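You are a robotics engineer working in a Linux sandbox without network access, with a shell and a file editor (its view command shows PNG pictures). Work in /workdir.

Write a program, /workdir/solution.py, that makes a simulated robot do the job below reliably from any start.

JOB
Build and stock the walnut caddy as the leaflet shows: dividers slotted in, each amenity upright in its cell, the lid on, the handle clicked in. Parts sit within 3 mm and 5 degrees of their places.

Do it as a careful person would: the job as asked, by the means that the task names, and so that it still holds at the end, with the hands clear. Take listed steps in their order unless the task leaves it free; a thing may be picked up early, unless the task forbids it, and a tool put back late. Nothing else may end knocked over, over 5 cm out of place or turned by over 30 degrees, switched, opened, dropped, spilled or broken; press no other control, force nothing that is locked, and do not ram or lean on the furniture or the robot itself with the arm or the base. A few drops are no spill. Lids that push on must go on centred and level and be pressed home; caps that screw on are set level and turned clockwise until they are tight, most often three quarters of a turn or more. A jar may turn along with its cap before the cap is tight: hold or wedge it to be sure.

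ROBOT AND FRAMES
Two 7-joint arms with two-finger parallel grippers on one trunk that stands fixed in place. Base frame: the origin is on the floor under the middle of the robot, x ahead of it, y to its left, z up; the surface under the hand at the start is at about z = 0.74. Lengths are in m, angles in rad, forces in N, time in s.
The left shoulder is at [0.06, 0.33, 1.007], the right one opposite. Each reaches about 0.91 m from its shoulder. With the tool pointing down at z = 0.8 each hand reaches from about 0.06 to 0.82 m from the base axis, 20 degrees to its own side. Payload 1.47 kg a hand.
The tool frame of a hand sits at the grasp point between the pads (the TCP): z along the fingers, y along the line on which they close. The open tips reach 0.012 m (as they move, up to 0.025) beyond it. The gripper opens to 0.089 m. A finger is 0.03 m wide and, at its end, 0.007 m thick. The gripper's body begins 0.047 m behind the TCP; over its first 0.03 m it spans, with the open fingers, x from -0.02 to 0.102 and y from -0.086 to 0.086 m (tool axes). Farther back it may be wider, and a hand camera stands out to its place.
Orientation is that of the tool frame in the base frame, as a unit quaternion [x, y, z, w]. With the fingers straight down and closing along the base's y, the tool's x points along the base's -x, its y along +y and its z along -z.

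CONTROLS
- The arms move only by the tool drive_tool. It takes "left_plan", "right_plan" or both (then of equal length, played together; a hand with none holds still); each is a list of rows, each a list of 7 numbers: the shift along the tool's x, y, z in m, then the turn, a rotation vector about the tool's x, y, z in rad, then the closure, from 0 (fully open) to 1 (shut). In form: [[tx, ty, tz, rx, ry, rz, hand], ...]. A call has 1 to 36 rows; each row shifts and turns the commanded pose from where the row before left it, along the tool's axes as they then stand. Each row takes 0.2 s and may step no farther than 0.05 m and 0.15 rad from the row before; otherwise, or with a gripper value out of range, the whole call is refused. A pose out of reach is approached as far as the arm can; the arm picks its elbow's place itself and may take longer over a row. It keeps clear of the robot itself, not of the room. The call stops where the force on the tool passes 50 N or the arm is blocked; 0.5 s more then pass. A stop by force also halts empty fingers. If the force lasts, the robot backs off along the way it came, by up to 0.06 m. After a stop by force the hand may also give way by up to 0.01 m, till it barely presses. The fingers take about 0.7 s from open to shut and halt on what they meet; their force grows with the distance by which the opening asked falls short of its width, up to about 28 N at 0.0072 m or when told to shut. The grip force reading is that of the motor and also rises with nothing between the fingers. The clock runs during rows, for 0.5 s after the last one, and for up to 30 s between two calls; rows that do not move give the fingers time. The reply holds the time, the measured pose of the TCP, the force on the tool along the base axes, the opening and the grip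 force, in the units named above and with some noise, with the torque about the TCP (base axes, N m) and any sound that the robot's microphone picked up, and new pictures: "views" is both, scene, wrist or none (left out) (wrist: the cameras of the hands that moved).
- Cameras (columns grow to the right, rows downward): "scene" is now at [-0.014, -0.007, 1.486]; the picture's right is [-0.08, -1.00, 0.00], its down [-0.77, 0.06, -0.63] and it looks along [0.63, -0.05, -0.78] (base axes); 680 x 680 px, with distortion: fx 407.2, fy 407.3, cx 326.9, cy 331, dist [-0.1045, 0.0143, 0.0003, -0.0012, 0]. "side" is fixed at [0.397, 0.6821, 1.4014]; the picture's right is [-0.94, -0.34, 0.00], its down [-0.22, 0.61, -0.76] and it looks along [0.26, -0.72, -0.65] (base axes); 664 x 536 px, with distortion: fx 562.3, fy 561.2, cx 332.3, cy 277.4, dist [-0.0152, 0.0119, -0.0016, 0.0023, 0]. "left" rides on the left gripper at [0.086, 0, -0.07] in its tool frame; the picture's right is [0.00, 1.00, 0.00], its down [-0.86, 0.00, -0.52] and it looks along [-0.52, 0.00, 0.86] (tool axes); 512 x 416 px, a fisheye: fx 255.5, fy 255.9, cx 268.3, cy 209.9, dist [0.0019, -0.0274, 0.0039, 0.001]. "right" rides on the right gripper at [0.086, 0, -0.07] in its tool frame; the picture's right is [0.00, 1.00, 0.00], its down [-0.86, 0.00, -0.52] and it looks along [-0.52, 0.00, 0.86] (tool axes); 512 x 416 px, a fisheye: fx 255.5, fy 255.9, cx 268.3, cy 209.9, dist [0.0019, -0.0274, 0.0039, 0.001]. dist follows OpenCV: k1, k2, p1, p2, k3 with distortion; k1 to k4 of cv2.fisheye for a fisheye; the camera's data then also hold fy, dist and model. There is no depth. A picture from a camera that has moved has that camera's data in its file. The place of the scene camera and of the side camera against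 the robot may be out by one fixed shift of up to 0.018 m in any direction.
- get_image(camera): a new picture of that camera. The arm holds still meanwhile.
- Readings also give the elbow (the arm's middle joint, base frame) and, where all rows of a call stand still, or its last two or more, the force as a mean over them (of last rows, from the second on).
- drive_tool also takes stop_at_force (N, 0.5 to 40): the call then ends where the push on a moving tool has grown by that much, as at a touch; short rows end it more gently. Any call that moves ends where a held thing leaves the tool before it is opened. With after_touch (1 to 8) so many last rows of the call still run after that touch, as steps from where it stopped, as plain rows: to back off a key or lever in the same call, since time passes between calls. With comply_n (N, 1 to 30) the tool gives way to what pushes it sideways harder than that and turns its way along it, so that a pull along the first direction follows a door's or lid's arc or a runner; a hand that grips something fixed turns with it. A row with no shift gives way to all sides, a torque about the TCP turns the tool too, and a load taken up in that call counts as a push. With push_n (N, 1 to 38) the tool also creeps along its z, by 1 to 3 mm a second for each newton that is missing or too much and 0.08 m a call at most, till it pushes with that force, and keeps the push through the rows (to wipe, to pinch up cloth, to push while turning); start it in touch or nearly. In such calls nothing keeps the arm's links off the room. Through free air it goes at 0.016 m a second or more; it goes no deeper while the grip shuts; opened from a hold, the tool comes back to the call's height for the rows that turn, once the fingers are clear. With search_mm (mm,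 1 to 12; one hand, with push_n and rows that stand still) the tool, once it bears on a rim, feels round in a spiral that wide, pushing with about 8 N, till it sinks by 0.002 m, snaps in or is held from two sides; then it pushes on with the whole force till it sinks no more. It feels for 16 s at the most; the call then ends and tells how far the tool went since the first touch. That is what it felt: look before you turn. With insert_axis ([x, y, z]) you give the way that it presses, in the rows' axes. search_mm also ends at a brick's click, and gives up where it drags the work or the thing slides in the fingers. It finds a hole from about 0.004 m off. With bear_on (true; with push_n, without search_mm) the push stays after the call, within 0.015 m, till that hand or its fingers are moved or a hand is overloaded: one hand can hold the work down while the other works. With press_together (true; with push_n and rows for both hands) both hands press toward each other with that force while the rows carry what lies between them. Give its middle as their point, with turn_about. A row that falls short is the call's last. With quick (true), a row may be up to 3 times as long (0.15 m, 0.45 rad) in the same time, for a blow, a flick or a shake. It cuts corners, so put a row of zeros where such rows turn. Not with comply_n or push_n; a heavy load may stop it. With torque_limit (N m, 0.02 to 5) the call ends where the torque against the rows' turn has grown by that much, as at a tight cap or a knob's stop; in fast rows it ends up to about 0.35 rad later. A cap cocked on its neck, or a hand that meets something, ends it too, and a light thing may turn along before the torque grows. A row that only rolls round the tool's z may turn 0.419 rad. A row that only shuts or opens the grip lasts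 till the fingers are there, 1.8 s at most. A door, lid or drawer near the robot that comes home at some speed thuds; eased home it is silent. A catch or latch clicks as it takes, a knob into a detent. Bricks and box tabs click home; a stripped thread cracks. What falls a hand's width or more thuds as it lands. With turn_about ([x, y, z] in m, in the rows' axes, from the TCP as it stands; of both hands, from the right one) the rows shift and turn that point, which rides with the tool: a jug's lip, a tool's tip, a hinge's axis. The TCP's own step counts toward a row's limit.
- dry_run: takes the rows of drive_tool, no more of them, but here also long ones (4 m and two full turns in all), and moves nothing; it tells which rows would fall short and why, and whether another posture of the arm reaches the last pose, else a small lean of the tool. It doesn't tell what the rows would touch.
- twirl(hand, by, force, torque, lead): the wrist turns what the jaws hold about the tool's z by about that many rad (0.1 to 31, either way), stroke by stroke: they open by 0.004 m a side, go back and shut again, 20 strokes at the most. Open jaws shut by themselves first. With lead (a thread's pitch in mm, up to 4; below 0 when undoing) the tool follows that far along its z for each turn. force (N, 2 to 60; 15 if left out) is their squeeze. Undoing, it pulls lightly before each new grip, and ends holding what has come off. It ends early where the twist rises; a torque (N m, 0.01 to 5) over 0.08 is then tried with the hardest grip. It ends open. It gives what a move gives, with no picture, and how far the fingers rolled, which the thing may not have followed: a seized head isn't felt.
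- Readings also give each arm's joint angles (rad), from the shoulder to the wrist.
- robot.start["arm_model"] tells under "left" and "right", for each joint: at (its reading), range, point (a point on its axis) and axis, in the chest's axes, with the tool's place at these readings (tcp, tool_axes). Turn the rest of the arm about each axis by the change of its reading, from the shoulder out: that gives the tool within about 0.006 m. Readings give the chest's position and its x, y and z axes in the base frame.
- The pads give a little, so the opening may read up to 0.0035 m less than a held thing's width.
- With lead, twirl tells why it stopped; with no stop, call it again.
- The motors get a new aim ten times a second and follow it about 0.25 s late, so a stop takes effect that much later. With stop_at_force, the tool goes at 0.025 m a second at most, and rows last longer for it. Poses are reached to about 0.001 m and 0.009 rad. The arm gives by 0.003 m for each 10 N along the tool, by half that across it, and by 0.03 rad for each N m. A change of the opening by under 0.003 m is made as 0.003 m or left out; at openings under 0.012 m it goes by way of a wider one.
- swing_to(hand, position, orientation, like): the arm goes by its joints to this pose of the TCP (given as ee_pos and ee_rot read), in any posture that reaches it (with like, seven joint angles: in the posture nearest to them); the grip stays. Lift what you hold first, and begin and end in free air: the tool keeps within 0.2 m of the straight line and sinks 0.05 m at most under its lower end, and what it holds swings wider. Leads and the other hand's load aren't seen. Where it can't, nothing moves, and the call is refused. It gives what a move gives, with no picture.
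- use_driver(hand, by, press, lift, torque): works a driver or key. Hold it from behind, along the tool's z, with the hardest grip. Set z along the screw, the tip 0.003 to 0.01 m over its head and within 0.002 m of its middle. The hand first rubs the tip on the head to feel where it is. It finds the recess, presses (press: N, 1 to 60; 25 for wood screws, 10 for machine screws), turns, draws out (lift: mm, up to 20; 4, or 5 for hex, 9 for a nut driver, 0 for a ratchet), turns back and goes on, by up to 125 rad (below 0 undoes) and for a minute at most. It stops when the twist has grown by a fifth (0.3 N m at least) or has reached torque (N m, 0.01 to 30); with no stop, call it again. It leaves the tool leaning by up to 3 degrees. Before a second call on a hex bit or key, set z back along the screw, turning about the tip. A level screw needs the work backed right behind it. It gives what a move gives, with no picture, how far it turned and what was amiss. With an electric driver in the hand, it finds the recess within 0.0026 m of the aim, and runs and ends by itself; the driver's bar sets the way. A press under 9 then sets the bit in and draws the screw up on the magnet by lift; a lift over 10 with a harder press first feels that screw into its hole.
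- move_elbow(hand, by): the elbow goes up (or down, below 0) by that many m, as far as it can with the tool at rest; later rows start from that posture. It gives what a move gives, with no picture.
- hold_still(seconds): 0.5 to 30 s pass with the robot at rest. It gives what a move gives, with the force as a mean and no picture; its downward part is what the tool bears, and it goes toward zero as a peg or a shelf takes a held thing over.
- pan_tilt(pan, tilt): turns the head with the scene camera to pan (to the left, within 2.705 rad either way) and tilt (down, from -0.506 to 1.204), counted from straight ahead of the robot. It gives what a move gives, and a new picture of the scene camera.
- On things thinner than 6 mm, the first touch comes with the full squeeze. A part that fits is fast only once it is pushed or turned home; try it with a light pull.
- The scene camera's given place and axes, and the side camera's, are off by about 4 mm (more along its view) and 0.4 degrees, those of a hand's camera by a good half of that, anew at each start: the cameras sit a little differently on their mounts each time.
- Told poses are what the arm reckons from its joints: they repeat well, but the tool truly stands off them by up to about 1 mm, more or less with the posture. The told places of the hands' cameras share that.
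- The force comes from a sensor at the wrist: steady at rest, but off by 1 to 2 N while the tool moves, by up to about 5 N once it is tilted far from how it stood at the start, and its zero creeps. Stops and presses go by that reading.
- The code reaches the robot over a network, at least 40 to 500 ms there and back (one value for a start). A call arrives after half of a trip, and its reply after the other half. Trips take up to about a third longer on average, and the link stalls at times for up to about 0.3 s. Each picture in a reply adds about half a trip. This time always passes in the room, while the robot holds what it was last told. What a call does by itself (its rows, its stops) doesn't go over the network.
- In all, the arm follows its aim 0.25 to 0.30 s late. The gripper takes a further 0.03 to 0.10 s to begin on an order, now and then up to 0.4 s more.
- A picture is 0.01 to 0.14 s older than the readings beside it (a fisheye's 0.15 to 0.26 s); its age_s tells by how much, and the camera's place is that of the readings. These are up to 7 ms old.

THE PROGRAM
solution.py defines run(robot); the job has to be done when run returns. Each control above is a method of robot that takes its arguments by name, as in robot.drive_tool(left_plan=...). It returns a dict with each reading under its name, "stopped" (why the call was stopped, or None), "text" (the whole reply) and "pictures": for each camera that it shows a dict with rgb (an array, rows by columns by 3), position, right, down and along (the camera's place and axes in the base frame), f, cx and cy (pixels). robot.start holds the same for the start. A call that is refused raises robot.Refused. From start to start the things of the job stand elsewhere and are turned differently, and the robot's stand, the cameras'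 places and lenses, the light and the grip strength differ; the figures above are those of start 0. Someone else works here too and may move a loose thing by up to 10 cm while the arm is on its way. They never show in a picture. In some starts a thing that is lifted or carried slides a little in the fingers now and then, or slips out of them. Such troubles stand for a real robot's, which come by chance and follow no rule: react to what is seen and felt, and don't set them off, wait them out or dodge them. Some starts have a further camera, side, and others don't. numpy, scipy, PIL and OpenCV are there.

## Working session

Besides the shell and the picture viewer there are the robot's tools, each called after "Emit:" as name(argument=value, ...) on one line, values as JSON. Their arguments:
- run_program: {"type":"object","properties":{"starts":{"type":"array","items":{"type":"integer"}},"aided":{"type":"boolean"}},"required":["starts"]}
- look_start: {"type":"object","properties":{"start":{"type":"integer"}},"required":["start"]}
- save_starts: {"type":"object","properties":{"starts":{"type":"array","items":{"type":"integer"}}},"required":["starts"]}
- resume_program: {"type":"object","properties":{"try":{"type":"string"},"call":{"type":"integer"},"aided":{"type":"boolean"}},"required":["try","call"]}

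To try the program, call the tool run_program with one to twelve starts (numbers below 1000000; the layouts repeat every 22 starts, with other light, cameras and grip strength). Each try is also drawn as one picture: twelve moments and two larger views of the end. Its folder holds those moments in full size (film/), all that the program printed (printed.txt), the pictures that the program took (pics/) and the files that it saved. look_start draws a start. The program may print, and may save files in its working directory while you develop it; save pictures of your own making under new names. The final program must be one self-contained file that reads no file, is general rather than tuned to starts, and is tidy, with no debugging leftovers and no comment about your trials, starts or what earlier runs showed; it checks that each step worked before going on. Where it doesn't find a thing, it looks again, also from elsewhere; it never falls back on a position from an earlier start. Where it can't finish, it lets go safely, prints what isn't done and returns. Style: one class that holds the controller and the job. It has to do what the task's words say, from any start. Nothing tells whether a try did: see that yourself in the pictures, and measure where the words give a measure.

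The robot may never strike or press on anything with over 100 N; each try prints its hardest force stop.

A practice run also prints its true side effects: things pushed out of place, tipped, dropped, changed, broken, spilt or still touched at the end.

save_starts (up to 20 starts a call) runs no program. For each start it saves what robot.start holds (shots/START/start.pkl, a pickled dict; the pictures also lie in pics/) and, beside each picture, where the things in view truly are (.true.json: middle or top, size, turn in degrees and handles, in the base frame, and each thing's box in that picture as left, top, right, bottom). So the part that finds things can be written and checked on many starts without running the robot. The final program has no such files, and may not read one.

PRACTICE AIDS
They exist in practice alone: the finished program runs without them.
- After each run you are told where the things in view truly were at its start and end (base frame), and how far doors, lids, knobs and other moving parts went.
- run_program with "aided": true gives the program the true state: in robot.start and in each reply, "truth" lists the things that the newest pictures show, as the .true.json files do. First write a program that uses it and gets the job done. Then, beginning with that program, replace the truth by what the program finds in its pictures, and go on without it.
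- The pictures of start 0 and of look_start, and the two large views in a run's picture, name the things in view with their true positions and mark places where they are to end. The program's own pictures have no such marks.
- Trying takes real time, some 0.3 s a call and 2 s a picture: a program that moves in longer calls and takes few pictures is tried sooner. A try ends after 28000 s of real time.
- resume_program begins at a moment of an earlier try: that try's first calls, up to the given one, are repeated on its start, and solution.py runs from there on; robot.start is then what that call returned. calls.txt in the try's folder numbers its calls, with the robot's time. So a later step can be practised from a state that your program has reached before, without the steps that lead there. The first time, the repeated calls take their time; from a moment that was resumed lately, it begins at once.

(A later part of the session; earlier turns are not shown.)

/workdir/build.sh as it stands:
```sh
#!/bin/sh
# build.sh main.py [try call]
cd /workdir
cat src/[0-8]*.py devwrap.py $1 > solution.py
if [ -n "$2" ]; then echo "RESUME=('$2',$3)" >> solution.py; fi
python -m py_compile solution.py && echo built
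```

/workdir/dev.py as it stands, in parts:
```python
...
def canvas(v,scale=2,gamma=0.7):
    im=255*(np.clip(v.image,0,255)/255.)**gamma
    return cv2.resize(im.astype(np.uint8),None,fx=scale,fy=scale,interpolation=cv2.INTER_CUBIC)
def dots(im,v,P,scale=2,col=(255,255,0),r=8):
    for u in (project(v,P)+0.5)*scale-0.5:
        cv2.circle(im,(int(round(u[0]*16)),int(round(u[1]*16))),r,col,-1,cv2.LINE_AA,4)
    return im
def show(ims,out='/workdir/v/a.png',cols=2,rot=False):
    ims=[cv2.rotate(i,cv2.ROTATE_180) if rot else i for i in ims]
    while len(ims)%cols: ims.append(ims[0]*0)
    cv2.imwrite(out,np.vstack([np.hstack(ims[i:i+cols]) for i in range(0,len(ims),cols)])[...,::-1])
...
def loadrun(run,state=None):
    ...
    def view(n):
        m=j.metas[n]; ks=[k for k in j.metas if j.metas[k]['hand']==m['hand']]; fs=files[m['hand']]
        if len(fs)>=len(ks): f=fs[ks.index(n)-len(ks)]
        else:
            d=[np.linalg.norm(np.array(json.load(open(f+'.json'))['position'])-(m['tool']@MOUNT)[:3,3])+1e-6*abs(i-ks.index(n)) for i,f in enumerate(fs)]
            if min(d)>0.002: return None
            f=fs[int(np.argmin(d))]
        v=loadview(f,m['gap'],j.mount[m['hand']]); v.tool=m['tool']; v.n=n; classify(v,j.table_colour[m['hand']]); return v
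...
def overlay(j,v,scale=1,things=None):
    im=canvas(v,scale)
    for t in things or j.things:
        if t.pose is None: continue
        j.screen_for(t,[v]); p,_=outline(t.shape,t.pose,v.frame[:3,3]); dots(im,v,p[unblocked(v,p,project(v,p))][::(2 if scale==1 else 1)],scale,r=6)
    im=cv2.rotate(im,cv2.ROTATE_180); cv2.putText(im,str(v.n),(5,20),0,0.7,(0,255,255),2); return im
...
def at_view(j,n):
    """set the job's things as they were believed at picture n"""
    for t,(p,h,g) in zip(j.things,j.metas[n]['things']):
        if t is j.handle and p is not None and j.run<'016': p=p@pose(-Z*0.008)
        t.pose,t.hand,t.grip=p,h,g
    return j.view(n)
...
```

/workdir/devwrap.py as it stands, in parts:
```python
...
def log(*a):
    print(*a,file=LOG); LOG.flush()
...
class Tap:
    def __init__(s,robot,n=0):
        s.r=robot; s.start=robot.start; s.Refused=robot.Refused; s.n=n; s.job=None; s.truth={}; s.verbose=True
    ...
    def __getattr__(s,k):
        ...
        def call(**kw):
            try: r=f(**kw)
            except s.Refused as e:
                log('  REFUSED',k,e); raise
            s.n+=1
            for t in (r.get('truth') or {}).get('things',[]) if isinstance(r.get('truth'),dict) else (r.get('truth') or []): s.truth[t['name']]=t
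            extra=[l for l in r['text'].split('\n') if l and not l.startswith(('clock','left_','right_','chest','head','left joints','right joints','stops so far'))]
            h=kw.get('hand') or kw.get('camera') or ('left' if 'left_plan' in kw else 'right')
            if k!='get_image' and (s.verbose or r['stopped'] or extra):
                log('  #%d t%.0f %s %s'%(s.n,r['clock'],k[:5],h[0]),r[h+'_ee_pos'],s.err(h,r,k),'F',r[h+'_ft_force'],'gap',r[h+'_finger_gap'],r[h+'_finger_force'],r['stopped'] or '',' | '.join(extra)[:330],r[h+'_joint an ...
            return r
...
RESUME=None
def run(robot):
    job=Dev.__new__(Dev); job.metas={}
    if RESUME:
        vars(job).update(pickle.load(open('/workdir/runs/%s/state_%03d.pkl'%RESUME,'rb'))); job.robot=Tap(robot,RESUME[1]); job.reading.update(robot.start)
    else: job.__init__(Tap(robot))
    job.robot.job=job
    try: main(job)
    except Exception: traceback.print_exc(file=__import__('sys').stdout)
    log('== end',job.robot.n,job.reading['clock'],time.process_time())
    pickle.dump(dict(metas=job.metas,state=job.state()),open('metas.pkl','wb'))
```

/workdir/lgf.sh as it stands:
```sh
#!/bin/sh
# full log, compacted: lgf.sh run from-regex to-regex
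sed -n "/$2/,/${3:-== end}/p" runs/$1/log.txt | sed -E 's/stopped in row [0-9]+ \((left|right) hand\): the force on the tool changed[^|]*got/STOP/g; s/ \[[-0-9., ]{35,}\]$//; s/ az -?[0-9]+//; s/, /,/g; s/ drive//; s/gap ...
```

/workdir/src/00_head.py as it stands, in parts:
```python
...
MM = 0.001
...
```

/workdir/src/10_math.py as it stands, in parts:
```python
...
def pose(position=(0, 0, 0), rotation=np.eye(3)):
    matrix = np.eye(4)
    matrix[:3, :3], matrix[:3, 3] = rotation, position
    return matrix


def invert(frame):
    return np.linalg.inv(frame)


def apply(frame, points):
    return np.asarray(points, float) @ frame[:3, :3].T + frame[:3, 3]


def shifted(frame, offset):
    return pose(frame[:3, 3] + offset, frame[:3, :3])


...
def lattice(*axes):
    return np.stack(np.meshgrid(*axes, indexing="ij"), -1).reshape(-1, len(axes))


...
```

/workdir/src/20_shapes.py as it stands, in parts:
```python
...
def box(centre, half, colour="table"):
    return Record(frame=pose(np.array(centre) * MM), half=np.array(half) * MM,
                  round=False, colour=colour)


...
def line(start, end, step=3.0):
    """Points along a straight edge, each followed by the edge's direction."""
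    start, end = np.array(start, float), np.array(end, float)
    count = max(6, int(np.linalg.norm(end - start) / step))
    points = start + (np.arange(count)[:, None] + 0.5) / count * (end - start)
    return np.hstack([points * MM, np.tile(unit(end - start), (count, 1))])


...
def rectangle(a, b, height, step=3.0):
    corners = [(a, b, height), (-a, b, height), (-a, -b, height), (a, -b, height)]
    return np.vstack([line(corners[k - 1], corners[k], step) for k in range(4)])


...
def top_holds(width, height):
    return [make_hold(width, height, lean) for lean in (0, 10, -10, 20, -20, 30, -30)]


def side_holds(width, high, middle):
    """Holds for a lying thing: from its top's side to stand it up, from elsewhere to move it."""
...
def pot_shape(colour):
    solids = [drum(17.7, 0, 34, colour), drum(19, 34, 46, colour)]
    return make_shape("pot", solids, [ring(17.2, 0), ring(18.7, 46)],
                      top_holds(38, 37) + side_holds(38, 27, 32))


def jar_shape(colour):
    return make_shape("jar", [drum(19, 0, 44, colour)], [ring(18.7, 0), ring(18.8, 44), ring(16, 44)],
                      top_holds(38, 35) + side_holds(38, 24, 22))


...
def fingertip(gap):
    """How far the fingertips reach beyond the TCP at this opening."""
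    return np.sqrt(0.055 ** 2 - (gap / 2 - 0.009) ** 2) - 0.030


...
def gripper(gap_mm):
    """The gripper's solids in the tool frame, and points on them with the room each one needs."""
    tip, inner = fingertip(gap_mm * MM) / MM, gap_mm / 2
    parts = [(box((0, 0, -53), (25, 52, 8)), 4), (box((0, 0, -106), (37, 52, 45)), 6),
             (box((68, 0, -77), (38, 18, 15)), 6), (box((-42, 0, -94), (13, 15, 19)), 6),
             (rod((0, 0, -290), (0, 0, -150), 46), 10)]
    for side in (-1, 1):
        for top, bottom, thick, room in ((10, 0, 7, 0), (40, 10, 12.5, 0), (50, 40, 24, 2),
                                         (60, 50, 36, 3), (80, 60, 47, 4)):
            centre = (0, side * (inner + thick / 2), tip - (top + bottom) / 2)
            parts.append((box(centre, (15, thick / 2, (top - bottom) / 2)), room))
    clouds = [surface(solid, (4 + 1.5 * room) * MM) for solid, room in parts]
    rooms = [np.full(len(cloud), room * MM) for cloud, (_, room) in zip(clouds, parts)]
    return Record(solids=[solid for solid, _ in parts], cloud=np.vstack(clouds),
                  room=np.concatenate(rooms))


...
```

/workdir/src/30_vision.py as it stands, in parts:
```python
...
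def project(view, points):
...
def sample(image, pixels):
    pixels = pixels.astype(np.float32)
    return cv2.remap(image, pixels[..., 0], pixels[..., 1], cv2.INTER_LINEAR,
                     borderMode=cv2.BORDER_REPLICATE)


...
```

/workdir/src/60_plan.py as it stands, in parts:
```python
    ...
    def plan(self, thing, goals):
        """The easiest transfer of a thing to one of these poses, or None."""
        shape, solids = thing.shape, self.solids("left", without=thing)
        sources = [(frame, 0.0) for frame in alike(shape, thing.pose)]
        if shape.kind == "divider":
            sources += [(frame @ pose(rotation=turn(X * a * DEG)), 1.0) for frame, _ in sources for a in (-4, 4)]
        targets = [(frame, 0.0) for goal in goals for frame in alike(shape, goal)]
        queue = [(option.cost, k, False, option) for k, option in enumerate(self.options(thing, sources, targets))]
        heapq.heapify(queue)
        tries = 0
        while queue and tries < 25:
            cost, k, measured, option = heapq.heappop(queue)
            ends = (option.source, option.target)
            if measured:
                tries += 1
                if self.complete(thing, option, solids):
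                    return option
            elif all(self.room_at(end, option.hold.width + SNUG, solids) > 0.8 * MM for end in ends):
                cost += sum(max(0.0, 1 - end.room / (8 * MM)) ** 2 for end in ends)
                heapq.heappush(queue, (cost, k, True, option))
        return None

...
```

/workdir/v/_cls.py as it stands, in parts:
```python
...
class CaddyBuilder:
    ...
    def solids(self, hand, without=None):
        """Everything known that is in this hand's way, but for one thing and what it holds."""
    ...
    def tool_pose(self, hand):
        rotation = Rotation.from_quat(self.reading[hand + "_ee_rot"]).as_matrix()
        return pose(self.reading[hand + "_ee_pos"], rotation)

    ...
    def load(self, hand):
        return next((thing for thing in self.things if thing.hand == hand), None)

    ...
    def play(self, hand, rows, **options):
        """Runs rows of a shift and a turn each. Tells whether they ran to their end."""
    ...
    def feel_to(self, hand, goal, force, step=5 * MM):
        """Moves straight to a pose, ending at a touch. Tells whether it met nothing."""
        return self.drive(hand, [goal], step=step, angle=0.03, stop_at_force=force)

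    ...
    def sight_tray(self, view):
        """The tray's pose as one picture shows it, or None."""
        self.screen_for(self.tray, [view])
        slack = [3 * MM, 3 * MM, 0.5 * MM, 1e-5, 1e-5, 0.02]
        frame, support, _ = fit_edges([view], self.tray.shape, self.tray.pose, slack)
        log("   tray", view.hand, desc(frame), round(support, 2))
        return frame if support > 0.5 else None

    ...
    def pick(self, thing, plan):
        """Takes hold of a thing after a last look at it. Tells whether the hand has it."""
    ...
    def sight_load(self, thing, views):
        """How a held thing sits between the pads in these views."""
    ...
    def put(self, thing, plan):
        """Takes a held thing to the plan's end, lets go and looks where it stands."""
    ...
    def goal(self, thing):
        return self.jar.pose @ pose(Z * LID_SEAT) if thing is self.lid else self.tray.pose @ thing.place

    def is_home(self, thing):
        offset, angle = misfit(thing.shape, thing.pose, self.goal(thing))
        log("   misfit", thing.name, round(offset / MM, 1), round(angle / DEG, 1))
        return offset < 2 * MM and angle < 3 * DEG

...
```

```bash
cd /workdir && cat > t.py <<'EOF'
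from dev import *
j=loadrun('017_start27')
ims=[]
for n in (310,321):
    v=at_view(j,n)
    # rectify on the plane of the near side of the fingers (x=+15 mm), and draw the model
    ys=np.arange(5,60,0.1)*MM; zs=np.arange(-30,30,0.1)*MM
    for x in (0.015,0.0065):
        P=lattice([x],ys,zs)
        px=project(v,apply(v.tool,P)).reshape(len(ys),len(zs),2).transpose(1,0,2)
        im=sample(v.image,px); im=np.uint8(255*np.clip(im/160,0,1)**0.5)
        for s in gripper(round(v.gap/MM)).solids[5:]:
            c,h=s.frame[:3,3]/MM,s.half/MM
            cv2.rectangle(im,(int((c[1]-h[1]-5)*10),int((c[2]-h[2]+30)*10)),(int((c[1]+h[1]-5)*10),int((c[2]+h[2]+30)*10)),(255,255,0),1)
        ims.append(im)
    print(v.gap)
show([ims[0],ims[2]],cols=2)
EOF
python t.py
```

```text
0.06
0.0423
```

View /workdir/v/a.png

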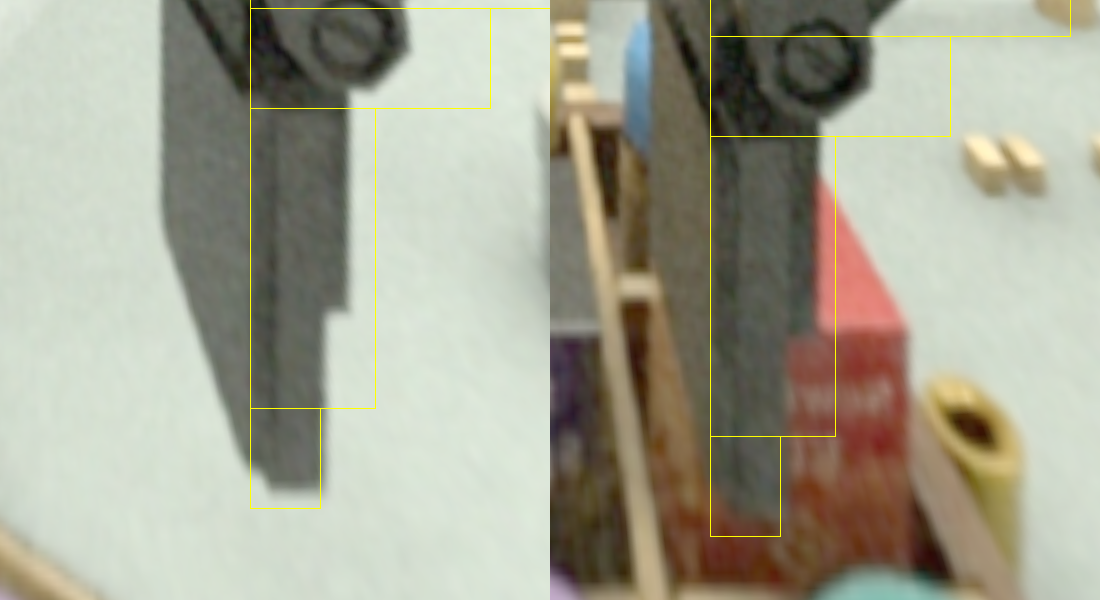

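```bash
cd /workdir && cat > t.py <<'EOF'
from dev import *
j=loadrun('017_start27')
ns=list(j.metas); ims=[]
for a,b in zip(ns,ns[1:]):
    A,B=j.metas[a],j.metas[b]
    if A['hand']!=B['hand'] and any(t[1]==A['hand'] for t in B['things']):
        v=j.view(b); T=A['tool']; e=apply(invert(T),v.frame[:3,3]); print(b,(e*1000).round(),A['gap'])
        if len(ims)>=3 or b not in (68,110,361) and b<100: continue
        sd=np.sign(e[1]); g=A['gap']/MM/2; tip=fingertip(A['gap'])/MM
        im=canvas(v,8,0.45)
        for th,hw,lo in ((7,15,0),(14.5,7.5,10)):
            P=np.vstack([line((x,sd*(g+th),tip-lo),(x,sd*(g+th),tip-40),1.5) for x in (-hw,hw)]+[line((-hw,sd*(g+th),tip-lo),(hw,sd*(g+th),tip-lo),1.5)])[:,:3]
            dots(im,v,apply(T,P),8,r=12,col=(255,255,0) if th==7 else (255,0,255))
        u=project(v,apply(T,[0,0,0.0]))*8
        ims.append(cv2.rotate(cv2.getRectSubPix(im,(460,620),(float(u[0]),float(u[1]))),cv2.ROTATE_180))
show(ims,cols=3)
EOF
python t.py
```

```text
68 [ 229.   60. -203.] 0.0039
88 [188. 163. -44.] 0.0039
109 [-207.  210. -124.] 0.0039
130 [-208.  209. -124.] 0.0039
151 [-58. 225. -92.] 0.0039
361 [209. 198. -58.] 0.0173
```

View /workdir/v/a.png

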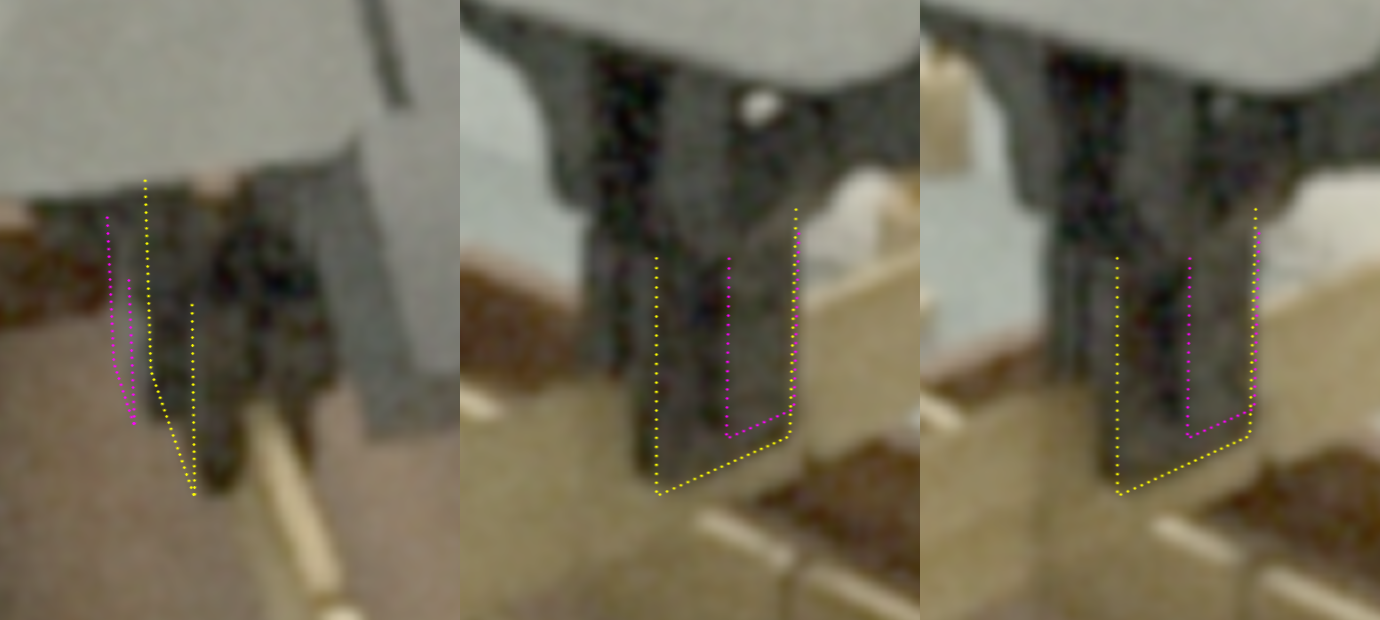

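```bash
cd /workdir && N=27 ./lgf.sh 017_start25 'plan handle' | grep -v -E '^  #(369|37[0-4]) '; cat > t.py <<'EOF'
from dev import *
j=loadrun('017_start25'); ns=[n for n in j.metas if 375<=n<=381]; print(ns)
ims=[]
for n in ns:
    v=at_view(j,n); t=j.handle
    if v.hand=='right':
        seen=j.sight_tray(v); v.frame=j.tray.pose@invert(seen)@v.frame
        t.grip=j.sight_load(t,[v]); t.pose=j.metas[ns[0]]['tool']@t.grip; j.tool_pose=lambda h:j.metas[ns[0]]['tool']
        t.grip=j.metas[n]['things'][6][2]; t.grip=j.sight_load(t,[v]); t.pose=j.metas[ns[0]]['tool']@t.grip
    ims.append(overlay(j,v,2,[t,j.tray])[100:760,100:900])
show(ims,cols=2)
EOF
python t.py
```

```text
 plan handle True l (sl12 w1.7 r30.0)>(sl12 w2.1 r30.0) c0.6 g22
   track handle [0.7554 0.2344 0.7514] tilt 0.1 yaw 90.0 1.0 moved [-0.  -0.9  0. ]
   grip 0.0173 28.0 [ 0.1 -0.1  0.4]
  #375 t764 l [0.5557,0.0562,1.0161] e[-0.2 0.4 -0.1|3 -0 -1] F [0.1,-0.3,-0.7] 0.0173 28.0
   tray left [0.5580 0.0557 0.7520] tilt 0.0 yaw 0.1 0.77
  #377 t770 swing r [0.4281,-0.0734,1.0299]  F [-0.5,1.4,0.2] 0.0432 0.0
  #378 t772 r [0.4282,-0.0732,1.0326] e[0.1 0.1 -0.0|1 -2 -1] F [-0.3,1.4,0.1] 0.0888 0.0
   tray right [0.5580 0.0553 0.7520] tilt 0.0 yaw 0.1 0.86
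   load right shift [ 0.1  1.2 -0. ] turn [ 0.6 -0.   0.2] 0.83 1.08
  #380 t775 l [0.558,0.0574,0.9417] e[-0.1 1.2 -0.1|-5 -4 -4] F [0.1,-0.3,-0.7] 0.0173 27.6
  #381 t776 l [0.5581,0.057,0.9359] e[0.0 0.8 28.6|-2 -4 -3] F [0.0,0.0,0.1] 0.0173 27.7 STOP
   in [0. 0. 0.] [ 0.6  0.5 25.6]
  #382 t778 l [0.5599,0.0558,0.9415] e[0.0 -0.4 -0.3|-2 6 7] F [0.2,0.0,-1.0] 0.0173 28.0
  #383 t780 l [0.5602,0.0559,0.9356] e[0.3 -0.3 28.3|-5 3 8] F [0.5,-0.4,0.2] 0.0173 28.2 STOP
   in [1.8 0.  0. ] [ 1.7 -1.  25.3]
  #384 t781 l [0.5556,0.0566,0.9416] e[-0.7 0.4 -0.2|5 3 -1] F [0.2,-0.2,-0.9] 0.0173 27.6
  #385 t783 l [0.5562,0.0562,0.9325] e[-0.1 -0.0 25.2|5 3 0] F [0.3,0.1,-1.0] 0.0173 28.1 STOP
   in [-1.8  0.   0. ] [-2.3  0.7 22.2]
  #386 t784 l [0.5582,0.0582,0.9429] e[-0.8 0.4 1.1|5 3 -1] F [0.3,-0.2,-0.8] 0.0173 27.6
  #387 t786 l [0.5589,0.0585,0.9368] e[-0.1 0.7 29.5|8 3 0] F [-0.2,0.2,0.0] 0.0173 28.2 STOP
   in [0.9 1.6 0. ] [ 0.4  3.4 26.5]
  #388 t787 l [0.5575,0.0544,0.9416] e[0.3 -0.3 -0.2|-6 -9 -2] F [0.2,-0.3,-0.5] 0.0173 28.4
[376, 379]
   tray right [0.5580 0.0553 0.7520] tilt 0.0 az -70 yaw 0.1 0.86
   load right shift [ 0.9 -1.   2.1] turn [ 2.2 -0.3  0.6] 0.37 0.21
   load right shift [ 0.   1.2 -0.2] turn [ 0.7 -0.1  0.2] 0.8 1.01
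```

```bash
cd /workdir && python - <<'EOF'
import re
def sub(f,a,b,n=1):
    s=open(f).read(); assert s.count(a)>=1,(f,a); open(f,'w').write(s.replace(a,b) if n==0 else s.replace(a,b,n))
sub('src/20_shapes.py','''        for top, bottom, thick, room in ((10, 0, 7, 0), (40, 10, 12.5, 0), (50, 40, 24, 2),
                                         (60, 50, 36, 3), (80, 60, 47, 4)):
            centre = (0, side * (inner + thick / 2), tip - (top + bottom) / 2)
            parts.append((box(centre, (15, thick / 2, (top - bottom) / 2)), room))''',
'''        for top, bottom, wide, thick, room in ((40, 0, 30, 7.3, 0), (9, 4, 18, 10.5, 0), (40, 9, 18, 13.3, 0),
                                               (50, 40, 30, 24, 2), (60, 50, 30, 36, 3), (80, 60, 30, 47, 4)):
            centre = (0, side * (inner + thick / 2), tip - (top + bottom) / 2)
            parts.append((box(centre, (wide / 2, thick / 2, (top - bottom) / 2)), room))''')
sub('src/20_shapes.py','top_holds(38, 37) + side','top_holds(38, 35) + side')
sub('src/20_shapes.py','top_holds(38, 35) + side_holds(38, 24, 22)','top_holds(38, 34) + side_holds(38, 24, 22)')
sub('src/60_plan.py','cost += sum(max(0.0, 1 - end.room / (8 * MM)) ** 2 for end in ends)','cost += sum(2 * np.exp(-end.room / (2.5 * MM)) for end in ends)')
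sub('devwrap.py',"'F',r[h+'_ft_force'],","'F',r[h+'_ft_force'],'T',[round(x,2) for x in r[h+'_ft_torque']],")
sub('devwrap.py','''        vars(job).update(pickle.load(open('/workdir/runs/%s/state_%03d.pkl'%RESUME,'rb'))); job.robot=Tap(robot,RESUME[1]); job.reading.update(robot.start)''',
'''        st=pickle.load(open('/workdir/runs/%s/state_%03d.pkl'%RESUME,'rb'))
        job.__init__(Record(start=st['reading'])); job.robot=Tap(robot,RESUME[1]); job.reading.update(robot.start)
        for k,v in st.items():
            if k in vars(job) and k not in ('reading','things','tray','dividers','amenities','jar','lid','handle'): setattr(job,k,v)
        for a,b in zip(job.things,st['things']):
            a.sure=b.pose is not None
            for k in vars(a):
                if k not in ('name','shape','place') and hasattr(b,k): setattr(a,k,getattr(b,k))''')
EOF
cat > m7.py <<'EOF'
def main(j):
    def click():
        hand=j.handle.hand
        for force in (14,26,38):
            axis=(-j.aim[hand][2,:3]).tolist()
            j.play(hand,[[0]*6]*10,push_n=force,insert_axis=axis)
            log(j.reading['text'])
            j.aim[hand]=j.tool_pose(hand)
            if 'snap' in j.reading['text']: break
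        j.reading.update(j.robot.hold_still(seconds=0.5))
        j.play(hand,[[0]*6]*3)
        fast = not j.feel_to(hand, shifted(j.aim[hand], Z * 5 * MM), 3, MM)
        log('fast',fast)
        return True
    j.click_handle=click
    t=j.handle
    plan=j.plan(t,[j.goal(t)]); plan.direct=True
    if j.pick(t,plan): j.put(t,plan)
    j.is_home(t)
EOF
./build.sh m7.py 017_start31 477
```

```text
built
```

Emit:
resume_program(try="017_start31", call=477)

```text
start 31: the program crashed; ended at 1165 s after 21 calls; force stops 0; side effects: none; picture: runs/018_start31/film.png
truly, at the start (base frame, m): long divider middle [0.68, 0.035, 0.767], turned -90.0 degrees; long divider middle [0.718, 0.035, 0.767], turned -90.0 degrees; short divider middle [0.605, 0.345, 0.767], turned 0.0 degrees; short divider middle [0.605, 0.3, 0.767], turned 0.0 degrees; short divider middle [0.605, 0.255, 0.767], turned 0.0 degrees; mouth rinse middle [0.759, -0.287, 0.798], turned 115.0 degrees; hair balm middle [0.731, -0.128, 0.798], turned -95.0 degrees; bath foam middle [0.684, -0.279, 0.798], turned 9.0 degrees; hand cream middle [0.755, -0.196, 0.798], turned 0.0 degrees; sewing kit carton middle [0.585, -0.303, 0.785], turned 178.0 degrees; shoe sponge carton middle [0.631, -0.209, 0.785], turned -43.0 degrees; cotton buds carton middle [0.569, -0.2, 0.785], turned -87.0 degrees; shaving foam carton middle [0.65, -0.128, 0.785], turned -82.0 degrees; face scrub pot middle [0.464, -0.221, 0.775], turned 30.0 degrees; body butter pot middle [0.404, -0.091, 0.763], turned 111.0 degrees; foot soak pot middle [0.569, -0.128, 0.775], turned -90.0 degrees
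truly, at the end (base frame, m): long divider middle [0.53, 0.056, 0.777], turned -90.0 degrees; long divider middle [0.582, 0.056, 0.777], turned -90.0 degrees; short divider middle [0.555, 0.108, 0.777], turned 0.0 degrees; short divider middle [0.556, 0.056, 0.777], turned 0.0 degrees; short divider middle [0.556, 0.004, 0.777], turned 0.0 degrees; mouth rinse middle [0.607, 0.134, 0.808], turned 160.0 degrees; hair balm middle [0.608, 0.083, 0.808], turned -80.0 degrees; bath foam middle [0.608, 0.032, 0.808], turned 39.0 degrees; hand cream middle [0.608, -0.021, 0.808], turned 15.0 degrees; sewing kit carton middle [0.555, 0.135, 0.795], turned -90.0 degrees; shoe sponge carton middle [0.555, 0.082, 0.795], turned 0.0 degrees; cotton buds carton middle [0.555, 0.03, 0.795], turned -90.0 degrees; shaving foam carton middle [0.556, -0.021, 0.795], turned -90.0 degrees; face scrub pot middle [0.505, 0.138, 0.785], turned 58.0 degrees; body butter pot middle [0.504, 0.086, 0.785], turned 110.0 degrees; foot soak pot middle [0.505, 0.031, 0.785], turned -75.0 degrees
Traceback (most recent call last):
  File "solution.py", line 1644, in run
    pickle.dump(dict(metas=job.metas,state=job.state()),open('metas.pkl','wb'))
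    ~~~~~~~~~~~^^^^^^^^^^^^^^^^^^^^^^^^^^^^^^^^^^^^^^^^^^^^^^^^^^^^^^^^^^^^^^^^
AttributeError: Can't get local object 'main.<locals>.click'
```

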